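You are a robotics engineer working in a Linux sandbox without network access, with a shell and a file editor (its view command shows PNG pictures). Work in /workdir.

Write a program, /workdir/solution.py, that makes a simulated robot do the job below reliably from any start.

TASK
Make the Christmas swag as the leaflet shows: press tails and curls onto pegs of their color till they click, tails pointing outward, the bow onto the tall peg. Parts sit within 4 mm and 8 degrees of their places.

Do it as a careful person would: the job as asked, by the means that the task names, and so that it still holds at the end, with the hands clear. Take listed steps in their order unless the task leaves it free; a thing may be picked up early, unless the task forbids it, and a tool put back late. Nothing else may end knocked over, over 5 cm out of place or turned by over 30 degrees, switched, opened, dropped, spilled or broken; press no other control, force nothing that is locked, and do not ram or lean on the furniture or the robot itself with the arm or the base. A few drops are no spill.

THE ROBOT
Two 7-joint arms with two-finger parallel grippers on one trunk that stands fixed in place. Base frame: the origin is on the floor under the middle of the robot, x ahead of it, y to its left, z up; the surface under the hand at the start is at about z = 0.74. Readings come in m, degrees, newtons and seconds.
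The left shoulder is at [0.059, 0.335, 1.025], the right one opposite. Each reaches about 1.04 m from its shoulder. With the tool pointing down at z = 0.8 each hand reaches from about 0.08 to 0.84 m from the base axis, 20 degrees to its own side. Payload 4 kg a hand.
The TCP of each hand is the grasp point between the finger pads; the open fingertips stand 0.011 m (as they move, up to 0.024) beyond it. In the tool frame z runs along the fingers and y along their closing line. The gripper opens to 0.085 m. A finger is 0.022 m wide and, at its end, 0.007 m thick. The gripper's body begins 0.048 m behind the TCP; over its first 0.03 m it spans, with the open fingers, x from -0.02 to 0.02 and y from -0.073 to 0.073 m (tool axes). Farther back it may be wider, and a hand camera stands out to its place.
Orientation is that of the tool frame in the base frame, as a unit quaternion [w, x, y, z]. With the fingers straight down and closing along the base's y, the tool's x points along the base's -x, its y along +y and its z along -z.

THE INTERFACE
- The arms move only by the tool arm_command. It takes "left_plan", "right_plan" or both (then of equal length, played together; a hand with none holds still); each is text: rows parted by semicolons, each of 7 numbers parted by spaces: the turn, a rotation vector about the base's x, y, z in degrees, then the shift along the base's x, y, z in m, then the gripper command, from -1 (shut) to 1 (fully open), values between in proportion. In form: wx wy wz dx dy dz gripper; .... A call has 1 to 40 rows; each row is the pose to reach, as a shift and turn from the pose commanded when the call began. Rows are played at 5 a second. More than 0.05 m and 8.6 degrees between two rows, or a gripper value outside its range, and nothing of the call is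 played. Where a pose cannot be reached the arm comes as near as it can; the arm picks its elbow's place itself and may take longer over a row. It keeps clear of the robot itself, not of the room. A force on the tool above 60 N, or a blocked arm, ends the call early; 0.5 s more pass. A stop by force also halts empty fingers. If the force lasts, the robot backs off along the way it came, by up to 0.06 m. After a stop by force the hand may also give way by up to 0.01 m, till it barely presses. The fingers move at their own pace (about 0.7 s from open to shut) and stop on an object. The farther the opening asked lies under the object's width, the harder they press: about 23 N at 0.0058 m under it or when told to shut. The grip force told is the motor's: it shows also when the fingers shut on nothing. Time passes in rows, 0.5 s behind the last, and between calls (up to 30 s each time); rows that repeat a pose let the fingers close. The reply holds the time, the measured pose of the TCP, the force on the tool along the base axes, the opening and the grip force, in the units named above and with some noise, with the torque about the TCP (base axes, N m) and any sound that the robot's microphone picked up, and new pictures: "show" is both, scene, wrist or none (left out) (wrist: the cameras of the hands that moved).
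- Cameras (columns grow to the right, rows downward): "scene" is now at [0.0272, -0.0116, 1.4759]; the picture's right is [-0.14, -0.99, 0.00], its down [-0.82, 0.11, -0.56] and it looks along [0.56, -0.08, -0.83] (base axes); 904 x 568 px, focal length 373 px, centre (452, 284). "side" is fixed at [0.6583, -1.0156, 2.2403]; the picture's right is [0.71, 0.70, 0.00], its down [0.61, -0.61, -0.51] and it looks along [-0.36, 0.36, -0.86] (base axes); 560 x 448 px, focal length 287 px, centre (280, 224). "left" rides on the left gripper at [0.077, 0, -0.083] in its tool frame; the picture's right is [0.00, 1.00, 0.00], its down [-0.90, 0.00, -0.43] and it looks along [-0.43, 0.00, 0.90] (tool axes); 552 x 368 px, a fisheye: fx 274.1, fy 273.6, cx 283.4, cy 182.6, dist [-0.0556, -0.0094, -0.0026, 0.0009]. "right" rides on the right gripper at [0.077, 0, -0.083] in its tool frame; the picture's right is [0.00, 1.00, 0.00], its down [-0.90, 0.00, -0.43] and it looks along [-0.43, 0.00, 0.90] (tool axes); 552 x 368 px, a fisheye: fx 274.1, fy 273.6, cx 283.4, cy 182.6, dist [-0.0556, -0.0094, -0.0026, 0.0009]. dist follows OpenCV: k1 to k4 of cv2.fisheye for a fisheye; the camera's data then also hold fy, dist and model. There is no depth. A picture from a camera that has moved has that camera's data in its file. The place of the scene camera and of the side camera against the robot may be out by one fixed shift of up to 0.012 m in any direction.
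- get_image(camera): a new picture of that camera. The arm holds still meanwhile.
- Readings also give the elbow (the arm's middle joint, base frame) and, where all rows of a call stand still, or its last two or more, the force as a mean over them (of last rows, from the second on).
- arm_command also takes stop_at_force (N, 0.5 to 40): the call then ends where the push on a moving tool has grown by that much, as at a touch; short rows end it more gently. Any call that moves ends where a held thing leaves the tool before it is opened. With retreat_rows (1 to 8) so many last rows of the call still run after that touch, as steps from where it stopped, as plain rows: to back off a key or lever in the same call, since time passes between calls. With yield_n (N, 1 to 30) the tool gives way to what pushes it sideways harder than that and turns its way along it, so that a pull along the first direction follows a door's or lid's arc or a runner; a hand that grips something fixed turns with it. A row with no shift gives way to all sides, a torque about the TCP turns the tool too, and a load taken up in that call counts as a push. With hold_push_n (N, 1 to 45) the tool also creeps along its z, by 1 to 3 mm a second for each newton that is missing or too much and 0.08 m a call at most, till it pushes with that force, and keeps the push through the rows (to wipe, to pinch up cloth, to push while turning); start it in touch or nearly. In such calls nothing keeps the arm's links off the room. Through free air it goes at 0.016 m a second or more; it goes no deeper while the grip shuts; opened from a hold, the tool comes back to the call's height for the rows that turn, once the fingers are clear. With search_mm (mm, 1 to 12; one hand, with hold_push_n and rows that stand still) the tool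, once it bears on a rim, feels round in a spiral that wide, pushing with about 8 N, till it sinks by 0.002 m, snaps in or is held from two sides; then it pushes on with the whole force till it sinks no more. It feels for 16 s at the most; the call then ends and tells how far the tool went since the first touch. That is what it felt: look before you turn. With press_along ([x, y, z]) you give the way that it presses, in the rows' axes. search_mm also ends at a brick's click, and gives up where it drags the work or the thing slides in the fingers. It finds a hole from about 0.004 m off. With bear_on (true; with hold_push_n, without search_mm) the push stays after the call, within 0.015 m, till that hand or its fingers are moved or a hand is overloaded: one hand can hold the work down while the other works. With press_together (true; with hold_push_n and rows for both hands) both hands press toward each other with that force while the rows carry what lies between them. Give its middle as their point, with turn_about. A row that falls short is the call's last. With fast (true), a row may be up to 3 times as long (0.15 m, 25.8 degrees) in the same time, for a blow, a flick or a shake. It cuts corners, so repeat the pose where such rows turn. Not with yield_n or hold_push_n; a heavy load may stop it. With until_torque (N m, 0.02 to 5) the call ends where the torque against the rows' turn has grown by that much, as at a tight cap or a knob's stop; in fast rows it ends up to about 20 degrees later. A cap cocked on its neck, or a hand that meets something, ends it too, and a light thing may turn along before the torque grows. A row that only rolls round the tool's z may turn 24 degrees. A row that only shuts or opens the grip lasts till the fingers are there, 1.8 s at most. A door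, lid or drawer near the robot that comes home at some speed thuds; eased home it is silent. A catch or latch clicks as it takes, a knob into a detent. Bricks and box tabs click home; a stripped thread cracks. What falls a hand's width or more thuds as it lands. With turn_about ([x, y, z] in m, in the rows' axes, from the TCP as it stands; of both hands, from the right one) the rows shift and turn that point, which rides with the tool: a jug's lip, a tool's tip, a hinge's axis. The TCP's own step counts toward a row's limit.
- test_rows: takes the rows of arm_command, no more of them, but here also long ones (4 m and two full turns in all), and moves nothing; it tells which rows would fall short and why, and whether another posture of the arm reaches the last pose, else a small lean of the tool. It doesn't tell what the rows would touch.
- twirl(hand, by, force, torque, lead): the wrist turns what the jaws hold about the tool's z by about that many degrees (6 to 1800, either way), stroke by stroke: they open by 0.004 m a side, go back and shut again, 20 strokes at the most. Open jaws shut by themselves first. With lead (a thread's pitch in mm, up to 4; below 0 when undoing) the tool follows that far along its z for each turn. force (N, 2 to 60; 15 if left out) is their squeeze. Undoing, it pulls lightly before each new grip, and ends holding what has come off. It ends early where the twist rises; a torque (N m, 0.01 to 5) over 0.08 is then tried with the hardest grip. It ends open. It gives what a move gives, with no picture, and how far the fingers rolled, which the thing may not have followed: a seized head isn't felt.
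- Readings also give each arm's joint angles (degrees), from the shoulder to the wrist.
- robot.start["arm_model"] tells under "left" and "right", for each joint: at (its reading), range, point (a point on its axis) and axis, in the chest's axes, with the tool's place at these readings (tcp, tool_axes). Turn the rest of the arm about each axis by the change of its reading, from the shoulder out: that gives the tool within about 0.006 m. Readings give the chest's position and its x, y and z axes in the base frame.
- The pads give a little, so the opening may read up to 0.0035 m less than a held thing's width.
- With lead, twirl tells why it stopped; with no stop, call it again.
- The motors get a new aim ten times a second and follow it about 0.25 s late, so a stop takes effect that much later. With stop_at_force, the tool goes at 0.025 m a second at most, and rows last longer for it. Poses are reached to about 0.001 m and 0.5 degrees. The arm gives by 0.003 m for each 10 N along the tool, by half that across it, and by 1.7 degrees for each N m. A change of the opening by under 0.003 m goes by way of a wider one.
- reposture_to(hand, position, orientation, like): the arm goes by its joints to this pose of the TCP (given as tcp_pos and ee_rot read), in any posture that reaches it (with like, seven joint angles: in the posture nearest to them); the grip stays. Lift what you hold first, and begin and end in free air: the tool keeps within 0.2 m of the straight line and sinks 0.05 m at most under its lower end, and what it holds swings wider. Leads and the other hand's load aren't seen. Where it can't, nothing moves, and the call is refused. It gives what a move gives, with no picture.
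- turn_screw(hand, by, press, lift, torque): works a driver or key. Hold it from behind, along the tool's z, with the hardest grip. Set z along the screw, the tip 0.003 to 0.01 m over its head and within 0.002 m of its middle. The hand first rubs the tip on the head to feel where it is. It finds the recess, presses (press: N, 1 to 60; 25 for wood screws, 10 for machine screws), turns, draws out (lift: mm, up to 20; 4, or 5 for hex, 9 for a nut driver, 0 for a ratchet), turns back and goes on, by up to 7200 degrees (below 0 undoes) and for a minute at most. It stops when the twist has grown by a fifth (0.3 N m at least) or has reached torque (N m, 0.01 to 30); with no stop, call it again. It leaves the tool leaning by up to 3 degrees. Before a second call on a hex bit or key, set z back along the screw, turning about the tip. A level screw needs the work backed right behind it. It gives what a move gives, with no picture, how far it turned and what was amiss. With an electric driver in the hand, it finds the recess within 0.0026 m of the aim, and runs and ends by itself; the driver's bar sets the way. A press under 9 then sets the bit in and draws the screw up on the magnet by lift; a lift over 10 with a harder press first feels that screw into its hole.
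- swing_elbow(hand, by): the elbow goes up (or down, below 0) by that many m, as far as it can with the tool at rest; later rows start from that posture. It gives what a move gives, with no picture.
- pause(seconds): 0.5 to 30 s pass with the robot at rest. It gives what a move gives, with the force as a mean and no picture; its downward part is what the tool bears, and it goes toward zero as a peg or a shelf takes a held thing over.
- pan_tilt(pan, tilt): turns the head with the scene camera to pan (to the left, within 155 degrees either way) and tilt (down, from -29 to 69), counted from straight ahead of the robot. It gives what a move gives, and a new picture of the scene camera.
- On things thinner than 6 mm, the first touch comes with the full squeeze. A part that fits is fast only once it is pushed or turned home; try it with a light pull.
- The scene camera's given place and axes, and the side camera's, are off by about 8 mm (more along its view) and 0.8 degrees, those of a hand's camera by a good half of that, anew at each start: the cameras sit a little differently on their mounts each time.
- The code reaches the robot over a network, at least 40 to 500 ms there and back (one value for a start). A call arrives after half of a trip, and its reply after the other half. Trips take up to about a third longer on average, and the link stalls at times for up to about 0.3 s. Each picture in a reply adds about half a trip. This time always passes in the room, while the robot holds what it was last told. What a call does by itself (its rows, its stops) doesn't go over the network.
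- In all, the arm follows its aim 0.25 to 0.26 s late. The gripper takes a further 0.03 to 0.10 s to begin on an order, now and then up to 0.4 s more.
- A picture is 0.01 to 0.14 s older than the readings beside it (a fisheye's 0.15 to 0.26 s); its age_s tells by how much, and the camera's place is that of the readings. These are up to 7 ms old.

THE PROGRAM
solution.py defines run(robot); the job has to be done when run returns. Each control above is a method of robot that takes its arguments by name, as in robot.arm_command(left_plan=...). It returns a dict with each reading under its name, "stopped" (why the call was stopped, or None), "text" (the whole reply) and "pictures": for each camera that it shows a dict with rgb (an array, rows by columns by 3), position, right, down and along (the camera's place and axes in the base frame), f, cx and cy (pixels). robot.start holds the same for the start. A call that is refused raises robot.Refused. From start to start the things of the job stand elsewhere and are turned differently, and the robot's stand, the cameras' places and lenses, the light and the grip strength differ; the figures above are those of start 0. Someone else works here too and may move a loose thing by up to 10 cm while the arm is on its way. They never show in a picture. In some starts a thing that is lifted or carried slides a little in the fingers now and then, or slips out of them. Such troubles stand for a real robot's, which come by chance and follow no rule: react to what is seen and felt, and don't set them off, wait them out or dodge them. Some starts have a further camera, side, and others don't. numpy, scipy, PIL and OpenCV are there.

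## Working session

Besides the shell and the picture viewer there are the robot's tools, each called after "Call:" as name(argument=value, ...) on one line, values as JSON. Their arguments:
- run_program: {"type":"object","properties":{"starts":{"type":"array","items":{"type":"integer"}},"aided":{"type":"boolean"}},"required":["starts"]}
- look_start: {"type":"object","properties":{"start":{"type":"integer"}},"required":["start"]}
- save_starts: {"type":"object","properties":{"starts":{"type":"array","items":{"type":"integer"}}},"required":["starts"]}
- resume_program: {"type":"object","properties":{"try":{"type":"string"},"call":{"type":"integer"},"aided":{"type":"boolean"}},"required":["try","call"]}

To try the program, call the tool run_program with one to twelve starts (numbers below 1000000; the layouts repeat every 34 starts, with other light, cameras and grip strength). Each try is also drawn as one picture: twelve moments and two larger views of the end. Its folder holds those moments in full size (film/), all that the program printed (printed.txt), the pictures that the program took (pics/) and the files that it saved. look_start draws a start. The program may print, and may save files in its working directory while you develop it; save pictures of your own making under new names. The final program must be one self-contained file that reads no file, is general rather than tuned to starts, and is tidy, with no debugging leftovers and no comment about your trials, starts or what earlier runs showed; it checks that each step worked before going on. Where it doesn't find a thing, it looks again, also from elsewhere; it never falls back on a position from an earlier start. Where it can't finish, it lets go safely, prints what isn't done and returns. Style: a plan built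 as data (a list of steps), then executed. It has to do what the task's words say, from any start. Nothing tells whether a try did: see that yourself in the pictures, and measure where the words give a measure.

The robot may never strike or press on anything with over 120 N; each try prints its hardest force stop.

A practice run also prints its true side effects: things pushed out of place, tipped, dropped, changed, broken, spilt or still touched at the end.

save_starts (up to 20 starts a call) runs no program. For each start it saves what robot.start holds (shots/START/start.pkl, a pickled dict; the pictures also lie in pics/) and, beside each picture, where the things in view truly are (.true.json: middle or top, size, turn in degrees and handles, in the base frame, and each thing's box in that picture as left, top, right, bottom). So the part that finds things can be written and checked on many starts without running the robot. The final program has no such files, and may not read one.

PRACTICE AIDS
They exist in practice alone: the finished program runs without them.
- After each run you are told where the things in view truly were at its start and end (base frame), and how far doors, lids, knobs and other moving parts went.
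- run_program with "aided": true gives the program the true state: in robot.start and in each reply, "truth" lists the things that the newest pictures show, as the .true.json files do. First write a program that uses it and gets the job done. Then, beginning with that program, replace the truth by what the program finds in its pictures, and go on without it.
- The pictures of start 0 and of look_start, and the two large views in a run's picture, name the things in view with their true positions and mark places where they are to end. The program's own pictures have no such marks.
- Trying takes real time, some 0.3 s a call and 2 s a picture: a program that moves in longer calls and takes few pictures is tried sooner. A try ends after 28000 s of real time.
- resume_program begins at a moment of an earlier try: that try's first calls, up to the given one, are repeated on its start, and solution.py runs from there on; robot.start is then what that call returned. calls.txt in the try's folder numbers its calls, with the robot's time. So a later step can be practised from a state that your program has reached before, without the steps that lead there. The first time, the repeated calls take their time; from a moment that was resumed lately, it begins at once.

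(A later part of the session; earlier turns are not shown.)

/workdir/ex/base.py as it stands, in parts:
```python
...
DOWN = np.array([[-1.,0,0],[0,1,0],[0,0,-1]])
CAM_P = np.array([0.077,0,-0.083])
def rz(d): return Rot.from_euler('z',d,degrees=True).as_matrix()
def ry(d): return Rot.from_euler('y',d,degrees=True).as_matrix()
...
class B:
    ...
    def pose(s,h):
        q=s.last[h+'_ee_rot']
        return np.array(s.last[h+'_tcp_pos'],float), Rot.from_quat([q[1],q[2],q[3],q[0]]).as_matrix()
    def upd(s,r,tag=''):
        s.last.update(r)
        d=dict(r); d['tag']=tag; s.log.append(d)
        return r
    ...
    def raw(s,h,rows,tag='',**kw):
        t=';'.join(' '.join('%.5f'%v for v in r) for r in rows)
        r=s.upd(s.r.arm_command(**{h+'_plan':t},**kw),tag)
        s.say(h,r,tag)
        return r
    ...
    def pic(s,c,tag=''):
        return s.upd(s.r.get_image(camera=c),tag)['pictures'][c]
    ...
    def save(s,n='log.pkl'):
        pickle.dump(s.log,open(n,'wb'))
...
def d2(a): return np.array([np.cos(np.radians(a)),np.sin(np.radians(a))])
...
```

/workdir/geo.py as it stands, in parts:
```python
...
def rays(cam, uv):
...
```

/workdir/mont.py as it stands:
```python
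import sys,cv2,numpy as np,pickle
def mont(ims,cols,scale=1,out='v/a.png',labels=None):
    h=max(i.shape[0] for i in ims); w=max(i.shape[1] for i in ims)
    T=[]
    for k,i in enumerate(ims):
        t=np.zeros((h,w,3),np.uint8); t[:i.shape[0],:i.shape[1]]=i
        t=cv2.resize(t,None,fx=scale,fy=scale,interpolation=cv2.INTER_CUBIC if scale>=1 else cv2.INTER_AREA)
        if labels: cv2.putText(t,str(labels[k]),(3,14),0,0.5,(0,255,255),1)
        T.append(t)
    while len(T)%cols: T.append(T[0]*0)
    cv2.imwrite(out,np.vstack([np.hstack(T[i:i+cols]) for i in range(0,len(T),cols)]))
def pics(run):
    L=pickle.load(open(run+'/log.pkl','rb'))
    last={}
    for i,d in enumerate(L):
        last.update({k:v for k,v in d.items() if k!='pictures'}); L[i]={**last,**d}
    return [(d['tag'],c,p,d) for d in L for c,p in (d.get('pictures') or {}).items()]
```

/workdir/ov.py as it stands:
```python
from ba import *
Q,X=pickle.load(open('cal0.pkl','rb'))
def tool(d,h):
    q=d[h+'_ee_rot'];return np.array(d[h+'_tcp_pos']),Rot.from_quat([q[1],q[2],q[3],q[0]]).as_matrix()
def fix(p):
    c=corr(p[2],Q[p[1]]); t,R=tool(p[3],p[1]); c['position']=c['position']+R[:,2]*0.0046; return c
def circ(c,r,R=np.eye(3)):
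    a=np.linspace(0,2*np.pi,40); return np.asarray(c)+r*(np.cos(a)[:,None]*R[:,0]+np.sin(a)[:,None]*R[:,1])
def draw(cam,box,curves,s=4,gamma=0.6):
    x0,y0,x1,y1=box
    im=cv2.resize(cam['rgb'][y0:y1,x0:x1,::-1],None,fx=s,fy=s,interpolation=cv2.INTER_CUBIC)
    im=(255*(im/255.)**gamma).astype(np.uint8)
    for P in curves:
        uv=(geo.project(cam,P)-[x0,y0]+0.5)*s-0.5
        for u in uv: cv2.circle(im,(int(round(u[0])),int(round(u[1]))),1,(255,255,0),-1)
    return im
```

Call:
run_program(starts=[0], aided=true)

```text
start 0: the program ran to its end; ended at 115 s after 79 calls; force stops 0; side effects: none; picture: runs/007_start0/film.png
truly, at the start (base frame, m): wire tree frame middle [0.518, -0.076, 0.763], turned -89.0 degrees; dotted ribbon tails middle [0.33, 0.364, 0.757], turned -6.0 degrees; dotted ribbon tails middle [0.332, 0.509, 0.757], turned -93.0 degrees; dotted ribbon tails middle [0.475, 0.369, 0.757], turned -174.0 degrees; dotted ribbon tails middle [0.51, 0.524, 0.757], turned 71.0 degrees; striped ribbon tails middle [0.326, -0.424, 0.757], turned -4.0 degrees; striped ribbon tails middle [0.307, -0.703, 0.757], turned 168.0 degrees; striped ribbon tails middle [0.476, -0.442, 0.757], turned -171.0 degrees; striped ribbon tails middle [0.496, -0.653, 0.757], turned -9.0 degrees; jute curl bundle middle [0.459, 0.248, 0.779], turned -154.0 degrees; jute curl bundle middle [0.638, 0.279, 0.779], turned -62.0 degrees; jute curl bundle middle [0.576, 0.399, 0.779], turned 96.0 degrees; jute curl bundle middle [0.639, 0.518, 0.779], turned -8.0 degrees; red mesh curl bundle middle [0.595, -0.378, 0.779], turned -108.0 degrees; red mesh curl bundle middle [0.594, -0.53, 0.779], turned -19.0 degrees; red mesh curl bundle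 middle [0.343, -0.559, 0.779], turned -136.0 degrees
truly, at the end (base frame, m): wire tree frame middle [0.518, -0.076, 0.763], turned -89.0 degrees; dotted ribbon tails middle [0.33, 0.364, 0.757], turned -6.0 degrees; dotted ribbon tails middle [0.332, 0.509, 0.757], turned -93.0 degrees; dotted ribbon tails middle [0.475, 0.369, 0.757], turned -174.0 degrees; dotted ribbon tails middle [0.51, 0.524, 0.757], turned 71.0 degrees; striped ribbon tails middle [0.334, -0.425, 0.757], turned -4.0 degrees; striped ribbon tails middle [0.307, -0.703, 0.757], turned 168.0 degrees; striped ribbon tails middle [0.476, -0.442, 0.757], turned -171.0 degrees; striped ribbon tails middle [0.496, -0.653, 0.757], turned -9.0 degrees; jute curl bundle middle [0.459, 0.248, 0.779], turned -154.0 degrees; jute curl bundle middle [0.638, 0.279, 0.779], turned -62.0 degrees; jute curl bundle middle [0.576, 0.399, 0.779], turned 96.0 degrees; jute curl bundle middle [0.639, 0.518, 0.779], turned -8.0 degrees; red mesh curl bundle middle [0.595, -0.378, 0.779], turned -108.0 degrees; red mesh curl bundle middle [0.594, -0.53, 0.779], turned -19.0 degrees; red mesh curl bundle middle [0.343, -0.559, 0.779], turned -136.0 degrees
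0.009 0 before [ 0.326 -0.424  0.   ] -4 after [ 0.326 -0.424  0.757] -4.0 0 0.0159 [0.2, 0.4, -0.1] [0.275, -0.4204, 0.7736] [ 0.2746 -0.4204  0.773 ]
0.006 0 before [ 0.326 -0.424  0.757] -4.0 after [ 0.327 -0.423  0.757] -3.0 0 0.0158 [0.1, 0.3, 0.0] [0.2773, -0.4205, 0.7734] [ 0.2776 -0.4206  0.773 ]
0.003 0 before [ 0.327 -0.423  0.757] -3.0 after [ 0.334 -0.425  0.757] -4.0 0 0.016 [0.9, 0.2, 0.5] [0.2821, -0.421, 0.7737] [ 0.2816 -0.4206  0.773 ]
0.004 20 before [ 0.334 -0.425  0.757] -4.0 after [ 0.334 -0.425  0.757] -4.0 0 0.0 [0.1, -0.4, 1.0] [0.2812, -0.4206, 0.8082] [ 0.2828 -0.4214  0.7722]
0.001 20 before [ 0.334 -0.425  0.757] -4.0 after [ 0.334 -0.425  0.757] -4.0 0 0.0002 [0.2, -0.4, 0.3] [0.2834, -0.4209, 0.8075] [ 0.2858 -0.4216  0.7722]
0.825 0 before [ 0.595 -0.378  0.   ] -108 after [ 0.595 -0.378  0.779] -108.0 0 0.0518 [-0.6, -0.5, 0.4]
0.81 0 before [ 0.595 -0.378  0.779] -108.0 after [ 0.595 -0.378  0.779] -108.0 0 0.052 [0.0, 0.2, 0.0]
0.795 0 before [ 0.595 -0.378  0.779] -108.0 after [ 0.595 -0.378  0.78 ] -108.0 0 0.0516 [-0.2, 0.5, 0.4]
0.78 0 before [ 0.595 -0.378  0.779] -108.0 after [ 0.595 -0.378  0.779] -108.0 0 0.0594 [0.1, 0.1, 1.0]
0.795 25 before [ 0.595 -0.378  0.779] -108.0 after [ 0.595 -0.378  0.779] -108.0 0 0.0518 [-0.3, -0.3, -0.4]
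0.795 45 before [ 0.595 -0.378  0.779] -108.0 after [ 0.595 -0.378  0.779] -108.0 0 0.0501 [0.2, 1.0, 0.1]
```

```bash
cd /workdir; python3 -c "
from mont import *
P=pics('runs/007_start0')
P=[p for p in P if p[0]!='x']
g=lambda a:(255*(a/255.)**0.7).astype(np.uint8)
mont([g(p[2]['rgb'][140:,185:385,::-1]) for p in P[:-4]],6,1.25,labels=[p[0] for p in P])
mont([g(p[2]['rgb'][70:300,150:420,::-1]) for p in P[-4:]],2,2.5,'v/b.png')"
```

```text
(no output)
```

View /workdir/v/a.png

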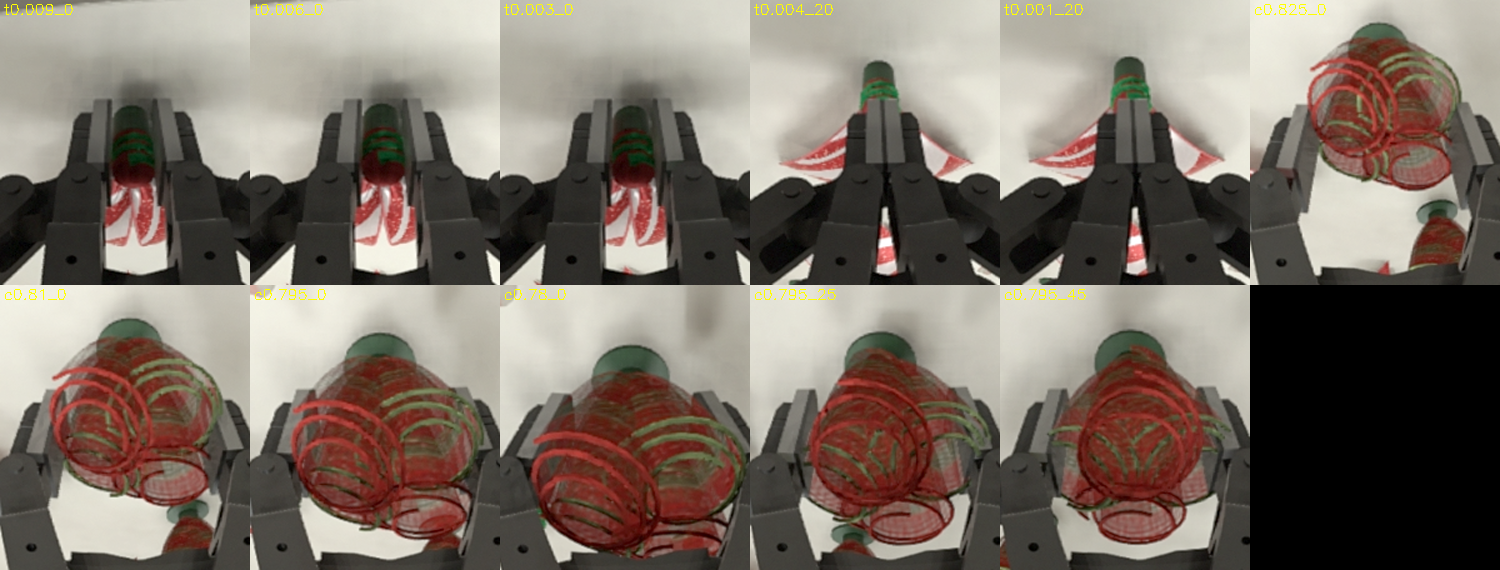

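View /workdir/v/b.png

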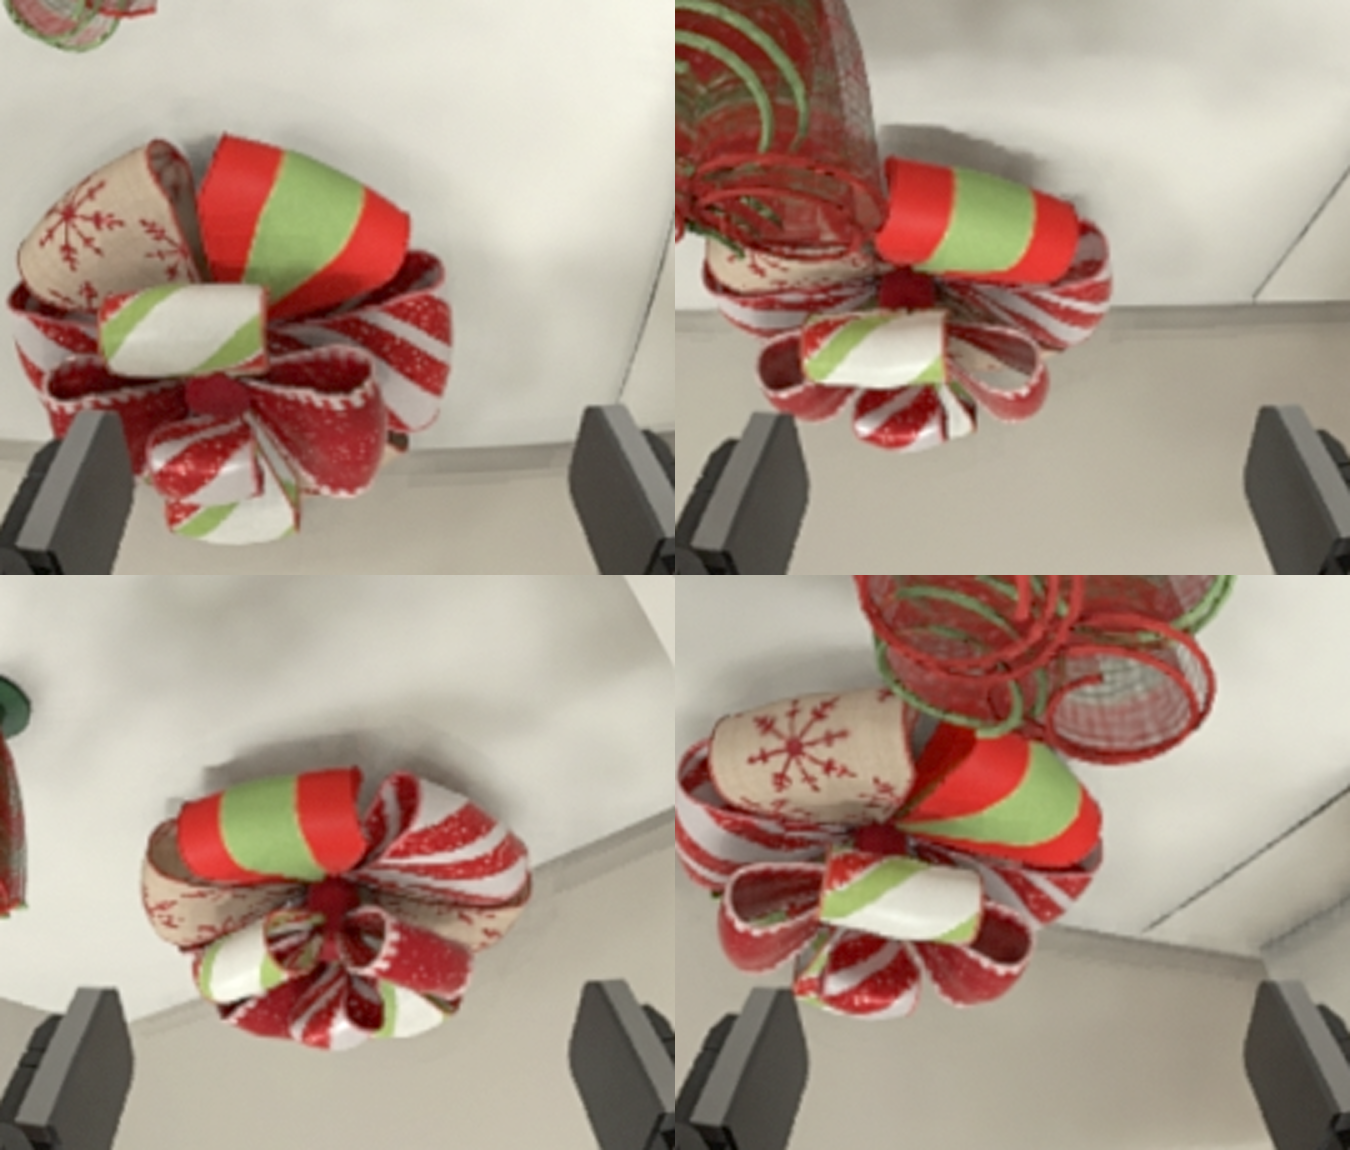

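```bash
cd /workdir
python3 -c "
from ov import *
P=pics('runs/007_start0')[-4:];C=[fix(p) for p in P]
uv=[(237.2,229.2),(242.8,186),(283.2,200),(232,174)]
A=[];b=[]
for c,u in zip(C,uv):
    d=geo.rays(c,u);n=np.array([-d[1],d[0]]);n/=np.linalg.norm(n);A.append(n);b.append(n@c['position'][:2])
x,r,_,_=np.linalg.lstsq(np.array(A),np.array(b),rcond=None);print(x,np.array(A)@x-b)
def hz(c,u):
    d=geo.rays(c,u);t=(x-c['position'][:2])@d[:2]/(d[:2]@d[:2]);return c['position'][2]+t*d[2]
for c,u in zip(C,uv):print(hz(c,u),c['position'])
print('top',hz(C[1],(240,250)),hz(C[2],(283,260)),hz(C[3],(226,245)))
I=[]
for c in C: I.append(draw(c,(150,90,380,300),[np.array([[*x,z] for z in np.arange(0.74,0.86,0.01)])],2,0.7))
mont(I,4,0.85)
print(geo.tri([C[0],C[2],C[3]],[(274,155),(257,168),(282,157)]))
"
```

```text
[ 0.84547259 -0.39046061] [ 0.00046415 -0.00010126 -0.00019742 -0.00021684]
0.7909514148971504 [ 0.69026321 -0.3531338   0.94326624]
0.765979541820826 [ 0.60523135 -0.35235427  0.86992095]
0.7675127018989352 [ 0.66886896 -0.21223432  0.88722674]
0.7605916805469853 [ 0.63438132 -0.43617322  0.8885521 ]
top 0.8283335985773526 0.8298963150845008 0.8276983913162465
[ 0.79075548 -0.36251509  0.76746749]
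```

View /workdir/v/a.png

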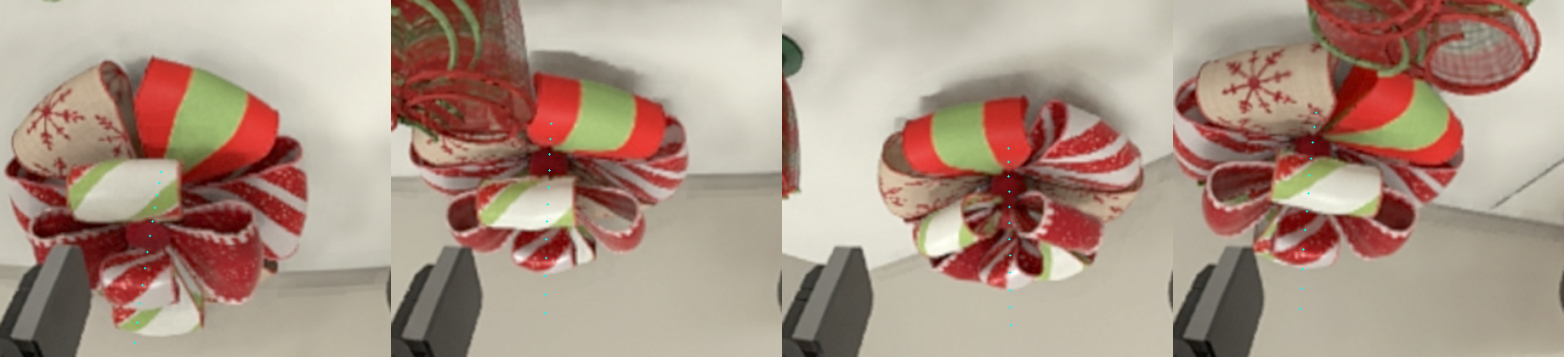

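```bash
cd /workdir; python3 -c "
from mont import *
for r in ('runs/004_start0','runs/007_start0'):
  for t,h,c,d in pics(r):
    if t.startswith(('bow','leaflet up')): print(t,[(x['name'][:9],x['centre'][:2]) for x in d['truth']][-5:],len(d['truth']))
for t,h,c,d in pics('runs/007_start0'):
  for x in d['truth']:
    if 'bow' in x['name']: print(x)
import glob,json,collections
print(collections.Counter(t['name'] for f in glob.glob('shots/*/pics/*.true.json') for t in json.load(open(f))['things']))
for i in range(0,34,4):
    d=pickle.load(open(f'shots/{i}/start.pkl','rb'))
    print([(np.round(np.array(d['pictures'][h]['position'])-d[h+'_tcp_pos'],4),d['pictures'][h]['cx'],d['pictures'][h]['along']) for h in ('left',)])
"
```

```text
leaflet up [('jute curl', [0.576, 0.399]), ('jute curl', [0.639, 0.518]), ('red mesh ', [0.595, -0.378]), ('red mesh ', [0.594, -0.53]), ('red mesh ', [0.343, -0.559])] 16
leaflet up [('jute curl', [0.576, 0.399]), ('jute curl', [0.639, 0.518]), ('red mesh ', [0.595, -0.378]), ('red mesh ', [0.594, -0.53]), ('red mesh ', [0.343, -0.559])] 16
leaflet up [('jute curl', [0.576, 0.399]), ('jute curl', [0.639, 0.518]), ('red mesh ', [0.595, -0.378]), ('red mesh ', [0.594, -0.53]), ('red mesh ', [0.343, -0.559])] 16
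leaflet up [('jute curl', [0.576, 0.399]), ('jute curl', [0.639, 0.518]), ('red mesh ', [0.595, -0.378]), ('red mesh ', [0.594, -0.53]), ('red mesh ', [0.343, -0.559])] 16
bow [('jute curl', [0.576, 0.399]), ('jute curl', [0.639, 0.518]), ('red mesh ', [0.595, -0.378]), ('red mesh ', [0.594, -0.53]), ('red mesh ', [0.343, -0.559])] 16
bow side [('jute curl', [0.576, 0.399]), ('jute curl', [0.639, 0.518]), ('red mesh ', [0.595, -0.378]), ('red mesh ', [0.594, -0.53]), ('red mesh ', [0.343, -0.559])] 16
bow [('jute curl', [0.576, 0.399]), ('jute curl', [0.639, 0.518]), ('red mesh ', [0.595, -0.378]), ('red mesh ', [0.594, -0.53]), ('red mesh ', [0.343, -0.559])] 16
bow [('jute curl', [0.576, 0.399]), ('jute curl', [0.639, 0.518]), ('red mesh ', [0.595, -0.378]), ('red mesh ', [0.594, -0.53]), ('red mesh ', [0.343, -0.559])] 16
bow [('jute curl', [0.576, 0.399]), ('jute curl', [0.639, 0.518]), ('red mesh ', [0.595, -0.378]), ('red mesh ', [0.594, -0.53]), ('red mesh ', [0.343, -0.559])] 16
bow [('jute curl', [0.576, 0.399]), ('jute curl', [0.639, 0.518]), ('red mesh ', [0.595, -0.378]), ('red mesh ', [0.594, -0.53]), ('red mesh ', [0.343, -0.559])] 16
Counter({'dotted ribbon tails': 544, 'striped ribbon tails': 544, 'jute curl bundle': 544, 'red mesh curl bundle': 408, 'wire tree frame': 136})
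[(array([-0.0772, -0.0001,  0.0831]), 283.4, array([ 4.312e-01, -6.000e-04, -9.023e-01]))]
[(array([-0.0769,  0.    ,  0.083 ]), 283.4, array([ 0.4309, -0.002 , -0.9023]))]
[(array([-0.0771,  0.0002,  0.083 ]), 283.4, array([ 0.4303, -0.002 , -0.9026]))]
[(array([-0.0767,  0.    ,  0.0832]), 283.4, array([ 4.305e-01,  4.000e-04, -9.025e-01]))]
[(array([-0.0769,  0.0003,  0.083 ]), 283.4, array([ 4.331e-01,  9.000e-04, -9.014e-01]))]
[(array([-0.0768, -0.0001,  0.083 ]), 283.4, array([ 4.313e-01,  8.000e-04, -9.022e-01]))]
[(array([-0.0768, -0.0002,  0.083 ]), 283.4, array([ 0.4317,  0.0025, -0.902 ]))]
[(array([-0.0769,  0.0001,  0.0829]), 283.4, array([ 0.43  , -0.0012, -0.9028]))]
[(array([-0.0769,  0.0003,  0.0831]), 283.4, array([ 0.431 , -0.0016, -0.9024]))]
```

```bash
cd /workdir
python3 - <<'E'
import json,numpy as np
for i in range(34):
    T=json.load(open(f'shots/{i}/pics/000_scene.true.json'))['things']
    out=[]
    for t in T:
        c=np.array(t['centre'][:2]);sh=np.array([0.059,0.335 if t['name'][0] in 'dj' else -0.335,1.025])
        if 'tails' in t['name']:
            d=np.array([np.cos(np.radians(t['yaw'])),np.sin(np.radians(t['yaw']))]);p=c-0.051*d
            r=lambda a:np.linalg.norm(np.r_[p+0.31*np.sin(np.radians(a))*d,0.773+0.31*np.cos(np.radians(a))]-sh)
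            if r(0)<0.255:
                a=min((a for a in range(-60,60) if r(a)>0.255),key=abs); out.append(f"near{r(0):.3f}/lean{a}")
            if r(0)>0.70: out.append(f"farTail{r(0):.3f}")
            for u in T:
                if 'curl' in u['name']:
                    e=np.array(u['centre'][:2])-p; a,b=e@d,abs(e@[-d[1],d[0]])
                    cl=np.hypot(max(abs(a)-0.02,0),max(b-0.055,0))-0.026
                    if cl<0.012: out.append(f"curl({a:.3f},{b:.3f})cl{cl:.3f}")
        elif 'curl' in t['name']:
            r=np.linalg.norm(np.r_[c,0.81+0.31]-sh)
            if r>0.72 or r<0.255: out.append(f"{t['name'][0]}{r:.2f}")
    C=np.array([t['centre'][:2] for t in T if 'curl' in t['name']]);D=np.linalg.norm(C[:,None]-C,axis=2)+np.eye(len(C))
    print(i,'cc%.3f'%D.min(),*out)
E
```

```text
0 cc0.135 near0.230/lean5 curl(-0.053,0.019)cl0.007 near0.240/lean4
1 cc0.097 near0.186/lean15 near0.198/lean15 r0.23
2 cc0.114 near0.172/lean17 near0.224/lean8 j0.77
3 cc0.080 j0.73
4 cc0.079 j0.73 j0.73 r0.86
5 cc0.092 near0.168/lean24 near0.244/lean3 near0.228/lean7
6 cc0.086 near0.236/lean5 j0.75 r0.78
7 cc0.104 j0.75 j0.76 r0.79
8 cc0.090 near0.223/lean7 near0.235/lean5 j0.73
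9 cc0.094 farTail0.726 near0.174/lean20 j0.74 j0.73
10 cc0.102 j0.73 r0.80 r0.73
11 cc0.101 near0.221/lean7 j0.73
12 cc0.089 j0.80
13 cc0.131 near0.251/lean-1 near0.202/lean13 j0.77
14 cc0.112 near0.222/lean7 r0.81
15 cc0.088 j0.72 j0.76
16 cc0.099 near0.234/lean-6 near0.251/lean2 j0.73
17 cc0.086 near0.163/lean19 near0.242/lean-12
18 cc0.094 near0.219/lean14 near0.236/lean4 j0.77
19 cc0.115 j0.79 j0.78 r0.78
20 cc0.094 farTail0.729 near0.215/lean12 r0.74
21 cc0.103 farTail0.723 j0.87
22 cc0.088 near0.235/lean18 j0.73
23 cc0.094 near0.243/lean4 near0.209/lean-27 curl(-0.051,0.012)cl0.005 r0.24
24 cc0.078
25 cc0.097 near0.222/lean24
26 cc0.084 j0.76
27 cc0.106 near0.210/lean15
28 cc0.130 near0.209/lean13 near0.231/lean6 j0.74
29 cc0.100 near0.214/lean9 near0.235/lean5 j0.73 r0.85 r0.73
30 cc0.123 near0.184/lean19 near0.159/lean20 j0.74 j0.74
31 cc0.101 near0.236/lean4 near0.204/lean16 j0.77
32 cc0.102 j0.75 r0.84
33 cc0.136 curl(-0.058,0.006)cl0.012
```

```bash
cd /workdir
cat >> ex/base.py <<'E'
SH={'left':np.array([0.059,0.335,1.025]),'right':np.array([0.059,-0.335,1.025])}; SIDE={'left':1,'right':-1}
def az(h,p): return np.degrees(np.arctan2(p[1]-SH[h][1],p[0]-SH[h][0]))
def RR(y,l): return rz(y)@ry(l)@DOWN
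ST={'left':[0.,0.],'right':[0.,0.]}
def mv(b,h,p,yaw,lean,g=None,tag='',hold=2,**kw):
    p0,_=b.pose(h); y0,l0=ST[h]; p=np.array(p,float)
    if g is not None: b.g[h]=g
    n=int(max(1,np.ceil(np.linalg.norm(p-p0)/0.045),np.ceil(np.hypot(yaw-y0,lean-l0)/8)))
    way=[(p0+(p-p0)*i/n,RR(y0+(yaw-y0)*i/n,l0+(lean-l0)*i/n)) for i in range(1,n+1)]
    pc,Rc=b.pose(h)
    for k in range(0,n,20):
        rows=[list(Rot.from_matrix(R@Rc.T).as_rotvec(degrees=True))+list(q-pc)+[b.g[h]] for q,R in way[k:k+20]]
        last=k+20>=n
        r=b.raw(h,rows+[rows[-1]]*(hold if last else 0),tag,**(kw if last else {}))
        pc,Rc=way[k:k+20][-1]
        if 'reach' in r['text']: print('SHORT',tag,[l for l in r['text'].split('\n') if 'reach' in l])
    ST[h]=[yaw,lean]
    return r
def over(b,h,xy,z,rel,lean,tag,**kw):
    yaw=az(h,xy)+SIDE[h]*rel
    return mv(b,h,np.r_[xy,z]-RR(yaw,lean)@CAM_P,yaw,lean,tag=tag,show='wrist',**kw)
E
cat > ex/e5.py <<'E'
BOWS={0.482:(0.715,-0.375),0.414:(0.72,-0.48),0.412:(0.755,-0.39),0.533:(0.84,-0.405)}
def run(robot):
    b=B(robot); B.say=lambda *a:None
    T=robot.start['truth']; fr=T[0]; fc=np.array(fr['centre'][:2])
    try:
        for h in SH: mv(b,h,[0.36,SIDE[h]*0.34,1.08],SIDE[h]*90,0)
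        b.pic('scene','park')
        for h in SH:
            for rel,lean,z,back in ((60,0,0.93,0.07),(150,25,0.97,0),(240,-20,0.90,0.13),(320,10,1.0,0.03)):
                yaw=az(h,fc)+SIDE[h]*rel
                mv(b,h,np.r_[fc-back*d2(yaw),z]-RR(yaw,lean)@CAM_P,yaw,lean,tag='cal',show='wrist')
                if rel==60: b.upd(robot.pause(seconds=1),'p'); b.pic(h,'cal2')
            mv(b,h,[0.4,SIDE[h]*0.34,0.92],ST[h][0],0)
            for rel in (345,360,372):
                r=mv(b,h,[0.4,SIDE[h]*0.36,0.88],az(h,[0.4,SIDE[h]*0.36])+SIDE[h]*rel,0); print(h,rel,r[h+'_joint angles'],r[h+'_elbow'])
            names=('dotted','jute') if h=='left' else ('striped','red')
            for n in names:
                L=[t for t in T if n in t['name']]
                for k,t in enumerate(L[:3]):
                    xy=np.array(t['centre'][:2]); d=np.linalg.norm(xy-SH[h][:2])
                    rel=180 if d>0.42 else 300 if h=='left' else 60
                    r=over(b,h,xy,0.97,rel,20,n)
                    print(n,xy,rel,r[h+'_joint angles'],r[h+'_elbow'])
            if h=='right':
                xy=np.array(BOWS[fr['centre'][0]])
                over(b,h,xy,1.0,180,20,'bow')
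                if fr['centre'][0]==0.482:
                    for d in ((0.04,0),(0,0.04),(-0.04,0),(0,-0.04)): over(b,h,xy+d,1.0,180,20,'bow')
            mv(b,h,[0.36,SIDE[h]*0.34,1.08],SIDE[h]*90,0)
    finally:
        b.save()
E
cat ex/base.py ex/e5.py > solution.py
```

```text
(no output)
```

Call:
run_program(starts=[1,5,13,21], aided=true)

```text
start 1: the program ran to its end; ended at 107 s after 43 calls; force stops 0; side effects: none; picture: runs/008_start1/film.png
truly, at the start (base frame, m): wire tree frame middle [0.482, 0.053, 0.763], turned -88.0 degrees; dotted ribbon tails middle [0.278, 0.39, 0.757], turned 1.0 degrees; dotted ribbon tails middle [0.246, 0.573, 0.757], turned 70.0 degrees; dotted ribbon tails middle [0.408, 0.415, 0.757], turned 0.0 degrees; dotted ribbon tails middle [0.454, 0.573, 0.757], turned -111.0 degrees; striped ribbon tails middle [0.261, -0.444, 0.757], turned 6.0 degrees; striped ribbon tails middle [0.265, -0.602, 0.757], turned -87.0 degrees; striped ribbon tails middle [0.39, -0.466, 0.757], turned -2.0 degrees; striped ribbon tails middle [0.423, -0.626, 0.757], turned 86.0 degrees; jute curl bundle middle [0.585, 0.382, 0.779], turned 147.0 degrees; jute curl bundle middle [0.53, 0.462, 0.779], turned -90.0 degrees; jute curl bundle middle [0.735, 0.395, 0.779], turned 45.0 degrees; jute curl bundle middle [0.602, 0.564, 0.779], turned 48.0 degrees; red mesh curl bundle middle [0.264, -0.156, 0.779], turned -76.0 degrees; red mesh curl bundle middle [0.254, -0.257, 0.779], turned 42.0 degrees; red mesh curl bundle middle [0.419, -0.308, 0.779], turned 19.0 degrees
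truly, at the end (base frame, m): wire tree frame middle [0.482, 0.053, 0.763], turned -88.0 degrees; dotted ribbon tails middle [0.278, 0.39, 0.757], turned 1.0 degrees; dotted ribbon tails middle [0.246, 0.573, 0.757], turned 70.0 degrees; dotted ribbon tails middle [0.408, 0.415, 0.757], turned 0.0 degrees; dotted ribbon tails middle [0.454, 0.573, 0.757], turned -111.0 degrees; striped ribbon tails middle [0.261, -0.444, 0.757], turned 6.0 degrees; striped ribbon tails middle [0.265, -0.602, 0.757], turned -87.0 degrees; striped ribbon tails middle [0.39, -0.466, 0.757], turned -2.0 degrees; striped ribbon tails middle [0.423, -0.626, 0.757], turned 86.0 degrees; jute curl bundle middle [0.585, 0.382, 0.779], turned 147.0 degrees; jute curl bundle middle [0.53, 0.462, 0.779], turned -90.0 degrees; jute curl bundle middle [0.735, 0.395, 0.779], turned 45.0 degrees; jute curl bundle middle [0.602, 0.564, 0.779], turned 48.0 degrees; red mesh curl bundle middle [0.264, -0.156, 0.779], turned -76.0 degrees; red mesh curl bundle middle [0.254, -0.257, 0.779], turned 42.0 degrees; red mesh curl bundle middle [0.419, -0.308, 0.779], turned 19.0 degrees
left 345 [30.7, 22.3, 46.2, 121.3, -22.4, 45.1, -139.6] [0.2047, 0.2529, 1.4124]
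left 360 [32.7, 23.2, 50.3, 121.3, -25.2, 46.2, -151.0] [0.2071, 0.2441, 1.4081]
left 372 [35.4, 24.4, 53.9, 121.4, -27.0, 46.9, -161.1] [0.2115, 0.2327, 1.4066]
dotted [0.278 0.39 ] 300 [40.6, 25.0, 42.6, 125.9, -2.8, 49.5, -130.5] [0.2012, 0.2163, 1.4021]
dotted [0.246 0.573] 300 [0.1, 34.4, 49.1, 113.1, -11.1, 55.4, -118.3] [0.3018, 0.338, 1.3712]
dotted [0.408 0.415] 300 [28.5, 37.0, 38.5, 102.8, -6.8, 59.5, -122.4] [0.2899, 0.2169, 1.3601]
jute [0.585 0.382] 180 [-15.6, 26.7, -12.4, 115.7, 16.6, 18.8, -14.6] [0.239, 0.3863, 1.404]
jute [0.53  0.462] 180 [-24.0, 22.5, -10.3, 122.6, 14.7, 15.7, -13.4] [0.204, 0.3996, 1.4135]
jute [0.735 0.395] 180 [-13.9, 42.0, -13.9, 85.5, 16.6, 34.1, -12.3] [0.3315, 0.403, 1.3381]
right 345 [38.7, 26.6, 59.5, 120.9, -30.5, 49.4, -130.0] [0.2139, -0.2164, 1.3977]
right 360 [41.3, 28.1, 63.8, 121.9, -33.6, 49.9, -141.7] [0.2181, -0.2019, 1.3946]
right 372 [43.1, 30.0, 67.2, 121.2, -35.4, 52.2, -151.2] [0.2244, -0.1887, 1.3847]
striped [ 0.261 -0.444] 60 [-75.3, 24.9, -29.7, 123.1, -1.8, 49.8, 139.2] [0.1013, -0.4974, 1.4065]
striped [ 0.265 -0.602] 60 [-84.4, 33.5, -20.5, 104.2, -3.7, 58.1, 135.6] [0.0774, -0.5579, 1.3768]
striped [ 0.39  -0.466] 60 [-58.1, 36.7, -29.2, 100.9, 2.3, 59.4, 128.9] [0.1891, -0.543, 1.3665]
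red [ 0.264 -0.156] 60 [-14.1, 34.0, -48.0, 116.7, 11.7, 53.1, 121.7] [0.2834, -0.3932, 1.378]
red [ 0.254 -0.257] 60 [-37.9, 26.9, -45.0, 126.6, 6.5, 48.5, 130.7] [0.2023, -0.4508, 1.4028]
red [ 0.419 -0.308] 60 [-36.8, 39.1, -36.3, 100.1, 7.1, 60.1, 124.3] [0.2657, -0.4947, 1.3535]

start 5: the program ran to its end; ended at 99 s after 39 calls; force stops 0; side effects: none; picture: runs/008_start5/film.png
truly, at the start (base frame, m): wire tree frame middle [0.414, -0.117, 0.763], turned 106.0 degrees; dotted ribbon tails middle [0.242, 0.273, 0.757], turned -59.0 degrees; dotted ribbon tails middle [0.263, 0.535, 0.757], turned 30.0 degrees; dotted ribbon tails middle [0.4, 0.311, 0.757], turned 5.0 degrees; dotted ribbon tails middle [0.408, 0.525, 0.757], turned 0.0 degrees; striped ribbon tails middle [0.273, -0.484, 0.757], turned -1.0 degrees; striped ribbon tails middle [0.239, -0.648, 0.757], turned 9.0 degrees; striped ribbon tails middle [0.396, -0.483, 0.757], turned 0.0 degrees; striped ribbon tails middle [0.378, -0.664, 0.757], turned 172.0 degrees; jute curl bundle middle [0.541, 0.357, 0.779], turned 56.0 degrees; jute curl bundle middle [0.656, 0.305, 0.779], turned -176.0 degrees; jute curl bundle middle [0.565, 0.262, 0.779], turned 15.0 degrees; jute curl bundle middle [0.515, 0.56, 0.779], turned 166.0 degrees; red mesh curl bundle middle [0.496, -0.685, 0.779], turned 71.0 degrees; red mesh curl bundle middle [0.535, -0.476, 0.779], turned -109.0 degrees; red mesh curl bundle middle [0.625, -0.495, 0.779], turned 176.0 degrees
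truly, at the end (base frame, m): wire tree frame middle [0.414, -0.117, 0.763], turned 106.0 degrees; dotted ribbon tails middle [0.242, 0.273, 0.757], turned -59.0 degrees; dotted ribbon tails middle [0.263, 0.535, 0.757], turned 30.0 degrees; dotted ribbon tails middle [0.4, 0.311, 0.757], turned 5.0 degrees; dotted ribbon tails middle [0.408, 0.525, 0.757], turned 0.0 degrees; striped ribbon tails middle [0.273, -0.484, 0.757], turned -1.0 degrees; striped ribbon tails middle [0.239, -0.648, 0.757], turned 9.0 degrees; striped ribbon tails middle [0.396, -0.483, 0.757], turned 0.0 degrees; striped ribbon tails middle [0.378, -0.664, 0.757], turned 172.0 degrees; jute curl bundle middle [0.541, 0.357, 0.779], turned 56.0 degrees; jute curl bundle middle [0.656, 0.305, 0.779], turned -176.0 degrees; jute curl bundle middle [0.565, 0.262, 0.779], turned 15.0 degrees; jute curl bundle middle [0.515, 0.56, 0.779], turned 166.0 degrees; red mesh curl bundle middle [0.496, -0.685, 0.779], turned 71.0 degrees; red mesh curl bundle middle [0.535, -0.476, 0.779], turned -109.0 degrees; red mesh curl bundle middle [0.625, -0.495, 0.779], turned 176.0 degrees
left 345 [45.6, 32.4, 72.4, 122.0, -39.2, 54.2, -120.0] [0.2298, 0.171, 1.3731]
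left 360 [46.7, 35.4, 76.0, 121.4, -41.9, 57.1, -131.8] [0.2385, 0.1566, 1.3639]
left 372 [48.1, 37.3, 79.3, 121.9, -44.3, 58.7, -141.2] [0.243, 0.1432, 1.355]
dotted [0.242 0.273] 300 [92.5, 30.2, 67.1, 131.8, -15.0, 49.8, -115.4] [0.0608, 0.113, 1.3845]
dotted [0.263 0.535] 300 [19.3, 41.6, 68.6, 116.8, -24.6, 58.6, -102.4] [0.3318, 0.2434, 1.333]
dotted [0.4   0.311] 300 [57.5, 42.1, 58.6, 106.8, -20.3, 60.9, -107.6] [0.2233, 0.095, 1.3335]
jute [0.541 0.357] 180 [-4.9, 21.7, -1.4, 124.1, -0.8, 14.2, 1.8] [0.2144, 0.3499, 1.4138]
jute [0.656 0.305] 180 [1.8, 32.6, -0.5, 102.7, 0.6, 24.9, 0.1] [0.2845, 0.3279, 1.3764]
jute [0.565 0.262] 180 [6.6, 24.1, -1.3, 119.5, 1.8, 16.2, -1.2] [0.2297, 0.3155, 1.4092]
right 345 [25.2, 21.2, 39.8, 120.8, -19.4, 44.3, -142.6] [0.2067, -0.2704, 1.4144]
right 360 [28.4, 21.7, 43.8, 121.2, -21.5, 44.8, -154.9] [0.2031, -0.2579, 1.4152]
right 372 [31.2, 22.7, 47.4, 121.2, -23.3, 45.6, -165.8] [0.2061, -0.2474, 1.4132]
striped [ 0.273 -0.484] 60 [-92.9, 35.0, -51.4, 117.2, 14.0, 53.7, 119.7] [0.0413, -0.5649, 1.3747]
striped [ 0.239 -0.648] 60 [-103.3, 41.3, -42.0, 99.1, 11.9, 61.1, 119.3] [-0.0092, -0.5958, 1.3433]
striped [ 0.396 -0.483] 60 [-70.0, 44.4, -48.6, 97.8, 17.0, 62.8, 114.1] [0.1519, -0.6056, 1.3313]
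red [ 0.496 -0.685] 180 [-34.8, 29.1, 6.4, 110.3, -9.1, 20.9, 9.0] [0.2247, -0.4522, 1.3925]
red [ 0.535 -0.476] 180 [-15.9, 23.0, 2.3, 121.5, -5.0, 15.6, 6.0] [0.2155, -0.3793, 1.4153]
red [ 0.625 -0.495] 180 [-15.5, 31.4, 2.2, 104.2, -5.1, 24.7, 5.9] [0.2711, -0.3952, 1.3854]

start 13: the program ran to its end; ended at 113 s after 39 calls; force stops 0; side effects: none; picture: runs/008_start13/film.png
truly, at the start (base frame, m): wire tree frame middle [0.412, -0.022, 0.763], turned -84.0 degrees; dotted ribbon tails middle [0.257, 0.346, 0.757], turned -148.0 degrees; dotted ribbon tails middle [0.313, 0.531, 0.757], turned -18.0 degrees; dotted ribbon tails middle [0.439, 0.332, 0.757], turned -7.0 degrees; dotted ribbon tails middle [0.478, 0.564, 0.757], turned 72.0 degrees; striped ribbon tails middle [0.286, -0.394, 0.757], turned 18.0 degrees; striped ribbon tails middle [0.261, -0.676, 0.757], turned 1.0 degrees; striped ribbon tails middle [0.455, -0.479, 0.757], turned 85.0 degrees; striped ribbon tails middle [0.407, -0.66, 0.757], turned 3.0 degrees; jute curl bundle middle [0.823, 0.356, 0.779], turned -39.0 degrees; jute curl bundle middle [0.574, 0.44, 0.779], turned 112.0 degrees; jute curl bundle middle [0.592, 0.31, 0.779], turned 3.0 degrees; jute curl bundle middle [0.653, 0.568, 0.779], turned 86.0 degrees; red mesh curl bundle middle [0.517, -0.334, 0.779], turned -165.0 degrees; red mesh curl bundle middle [0.603, -0.549, 0.779], turned 44.0 degrees; red mesh curl bundle middle [0.591, -0.701, 0.779], turned -120.0 degrees
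truly, at the end (base frame, m): wire tree frame middle [0.412, -0.022, 0.763], turned -84.0 degrees; dotted ribbon tails middle [0.257, 0.346, 0.757], turned -148.0 degrees; dotted ribbon tails middle [0.313, 0.531, 0.757], turned -18.0 degrees; dotted ribbon tails middle [0.439, 0.332, 0.757], turned -7.0 degrees; dotted ribbon tails middle [0.478, 0.564, 0.757], turned 72.0 degrees; striped ribbon tails middle [0.286, -0.394, 0.757], turned 18.0 degrees; striped ribbon tails middle [0.261, -0.676, 0.757], turned 1.0 degrees; striped ribbon tails middle [0.455, -0.479, 0.757], turned 85.0 degrees; striped ribbon tails middle [0.407, -0.66, 0.757], turned 3.0 degrees; jute curl bundle middle [0.823, 0.356, 0.779], turned -39.0 degrees; jute curl bundle middle [0.574, 0.44, 0.779], turned 112.0 degrees; jute curl bundle middle [0.592, 0.31, 0.779], turned 3.0 degrees; jute curl bundle middle [0.653, 0.568, 0.779], turned 86.0 degrees; red mesh curl bundle middle [0.517, -0.334, 0.779], turned -165.0 degrees; red mesh curl bundle middle [0.603, -0.549, 0.779], turned 44.0 degrees; red mesh curl bundle middle [0.591, -0.701, 0.779], turned -120.0 degrees
left 345 [44.7, 32.5, 70.6, 120.9, -38.4, 53.9, -121.8] [0.2313, 0.1734, 1.377]
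left 360 [46.6, 34.6, 75.5, 121.7, -41.4, 56.6, -132.0] [0.2346, 0.1572, 1.3666]
left 372 [47.7, 37.1, 78.5, 121.7, -43.7, 58.4, -141.6] [0.244, 0.1454, 1.3562]
dotted [0.257 0.346] 300 [70.6, 31.2, 68.1, 131.1, -16.7, 50.0, -113.5] [0.1422, 0.1239, 1.3816]
dotted [0.313 0.531] 300 [20.3, 43.7, 64.9, 109.1, -24.0, 62.0, -103.5] [0.3395, 0.2381, 1.3258]
dotted [0.439 0.332] 300 [50.1, 45.0, 56.1, 99.6, -20.8, 64.3, -108.4] [0.2583, 0.1041, 1.3197]
jute [0.823 0.356] 180 [0.3, 51.3, 5.8, 63.4, -7.0, 45.8, 4.9] [0.3881, 0.3346, 1.2879]
jute [0.574 0.44 ] 180 [-9.0, 25.4, 4.9, 117.3, -8.0, 17.4, 8.8] [0.2398, 0.3639, 1.4052]
jute [0.592 0.31 ] 180 [3.4, 26.4, 2.7, 115.4, -5.3, 18.2, 6.1] [0.246, 0.3245, 1.4017]
right 345 [41.8, 28.9, 64.9, 121.9, -34.3, 50.3, -125.6] [0.2255, -0.1987, 1.3887]
right 360 [44.3, 31.4, 70.1, 121.7, -37.9, 53.3, -136.3] [0.2245, -0.1804, 1.3783]
right 372 [45.8, 33.4, 73.3, 121.8, -40.3, 55.0, -145.7] [0.2319, -0.1664, 1.3717]
striped [ 0.286 -0.394] 60 [-62.7, 26.3, -32.3, 121.8, 0.4, 50.7, 136.4] [0.1436, -0.4946, 1.4005]
striped [ 0.261 -0.676] 60 [-85.6, 38.5, -17.0, 93.6, -5.1, 62.7, 134.6] [0.0763, -0.5903, 1.3536]
striped [ 0.455 -0.479] 180 [-5.7, 15.2, 19.5, 135.1, -31.9, 12.0, 33.6] [0.1708, -0.3473, 1.4292]
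red [ 0.517 -0.334] 180 [12.5, 20.2, 16.7, 128.3, -26.3, 14.2, 27.0] [0.2052, -0.3036, 1.4194]
red [ 0.603 -0.549] 180 [-7.7, 32.2, 22.4, 106.3, -30.9, 26.1, 29.4] [0.2862, -0.3633, 1.3793]
red [ 0.591 -0.701] 180 [-18.3, 39.1, 26.4, 93.3, -31.5, 33.8, 25.8] [0.3106, -0.4183, 1.3498]

start 21: the program crashed; ended at 66 s after 27 calls; force stops 0; side effects: none; picture: runs/008_start21/film.png
truly, at the start (base frame, m): wire tree frame middle [0.533, 0.149, 0.763], turned -92.0 degrees; dotted ribbon tails middle [0.481, 0.486, 0.757], turned 98.0 degrees; dotted ribbon tails middle [0.38, 0.686, 0.757], turned 69.0 degrees; dotted ribbon tails middle [0.751, 0.672, 0.757], turned 9.0 degrees; dotted ribbon tails middle [0.563, 0.657, 0.757], turned -174.0 degrees; striped ribbon tails middle [0.362, -0.349, 0.757], turned 0.0 degrees; striped ribbon tails middle [0.339, -0.508, 0.757], turned 55.0 degrees; striped ribbon tails middle [0.548, -0.309, 0.757], turned -1.0 degrees; striped ribbon tails middle [0.489, -0.515, 0.757], turned -2.0 degrees; jute curl bundle middle [0.289, 0.392, 0.779], turned -125.0 degrees; jute curl bundle middle [0.613, 0.537, 0.779], turned -120.0 degrees; jute curl bundle middle [0.708, 0.496, 0.779], turned -156.0 degrees; jute curl bundle middle [0.919, 0.423, 0.779], turned -127.0 degrees; red mesh curl bundle middle [0.419, -0.179, 0.779], turned 89.0 degrees; red mesh curl bundle middle [0.725, -0.54, 0.779], turned -21.0 degrees; red mesh curl bundle middle [0.613, -0.543, 0.779], turned 25.0 degrees
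truly, at the end (base frame, m): wire tree frame middle [0.533, 0.149, 0.763], turned -92.0 degrees; dotted ribbon tails middle [0.481, 0.486, 0.757], turned 98.0 degrees; dotted ribbon tails middle [0.38, 0.686, 0.757], turned 69.0 degrees; dotted ribbon tails middle [0.751, 0.672, 0.757], turned 9.0 degrees; dotted ribbon tails middle [0.563, 0.657, 0.757], turned -174.0 degrees; striped ribbon tails middle [0.362, -0.349, 0.757], turned 0.0 degrees; striped ribbon tails middle [0.339, -0.508, 0.757], turned 55.0 degrees; striped ribbon tails middle [0.548, -0.309, 0.757], turned -1.0 degrees; striped ribbon tails middle [0.489, -0.515, 0.757], turned -2.0 degrees; jute curl bundle middle [0.289, 0.392, 0.779], turned -125.0 degrees; jute curl bundle middle [0.613, 0.537, 0.779], turned -120.0 degrees; jute curl bundle middle [0.708, 0.496, 0.779], turned -156.0 degrees; jute curl bundle middle [0.919, 0.423, 0.779], turned -127.0 degrees; red mesh curl bundle middle [0.419, -0.179, 0.779], turned 89.0 degrees; red mesh curl bundle middle [0.725, -0.54, 0.779], turned -21.0 degrees; red mesh curl bundle middle [0.613, -0.543, 0.779], turned 25.0 degrees
left 345 [27.0, 21.5, 42.3, 120.8, -20.7, 44.8, -140.8] [0.2049, 0.2645, 1.4125]
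left 360 [29.2, 22.2, 45.1, 120.9, -22.2, 45.5, -154.6] [0.2059, 0.2587, 1.4129]
left 372 [32.4, 22.8, 48.8, 121.4, -23.7, 45.4, -165.0] [0.2073, 0.2492, 1.4109]
dotted [0.481 0.486] 180 [-27.0, 19.0, -7.7, 129.2, 11.6, 12.5, -10.6] [0.1796, 0.3987, 1.4234]
dotted [0.38  0.686] 180 [-52.7, 21.4, -4.6, 125.2, 5.6, 13.2, -4.2] [0.1504, 0.4552, 1.4161]
dotted [0.751 0.672] 180 [-30.2, 53.5, -8.5, 60.0, 9.1, 47.0, -4.8] [0.3482, 0.5048, 1.2784]
jute [0.289 0.392] 300 [37.7, 24.6, 39.2, 124.2, -1.1, 50.5, -132.1] [0.2056, 0.2244, 1.4035]
jute [0.613 0.537] 180 [-28.2, 32.8, -10.9, 103.7, 14.7, 24.6, -12.6] [0.2552, 0.444, 1.3787]
jute [0.708 0.496] 180 [-22.9, 41.0, -14.0, 87.0, 16.6, 33.7, -12.2] [0.311, 0.441, 1.3429]
SHORT cal ['right hand out of reach, approached as far as the arm can: row 11 (row 11: joint 4 at its end (1 is at the shoulder); short by 0.004 m and 5.0 degrees)']
Traceback (most recent call last):
  File "solution.py", line 103, in run
    mv(b,h,np.r_[fc-back*d2(yaw),z]-RR(yaw,lean)@CAM_P,yaw,lean,tag='cal',show='wrist')
    ~~^^^^^^^^^^^^^^^^^^^^^^^^^^^^^^^^^^^^^^^^^^^^^^^^^^^^^^^^^^^^^^^^^^^^^^^^^^^^^^^^^
  File "solution.py", line 85, in mv
    r=b.raw(h,rows+[rows[-1]]*(hold if last else 0),tag,**(kw if last else {}))
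  File "solution.py", line 33, in raw
    r=s.upd(s.r.arm_command(**{h+'_plan':t},**kw),tag)
            ~~~~~~~~~~~~~~~^^^^^^^^^^^^^^^^^^^^^^
Refused: row 1 steps farther than a row can; nothing moved
```

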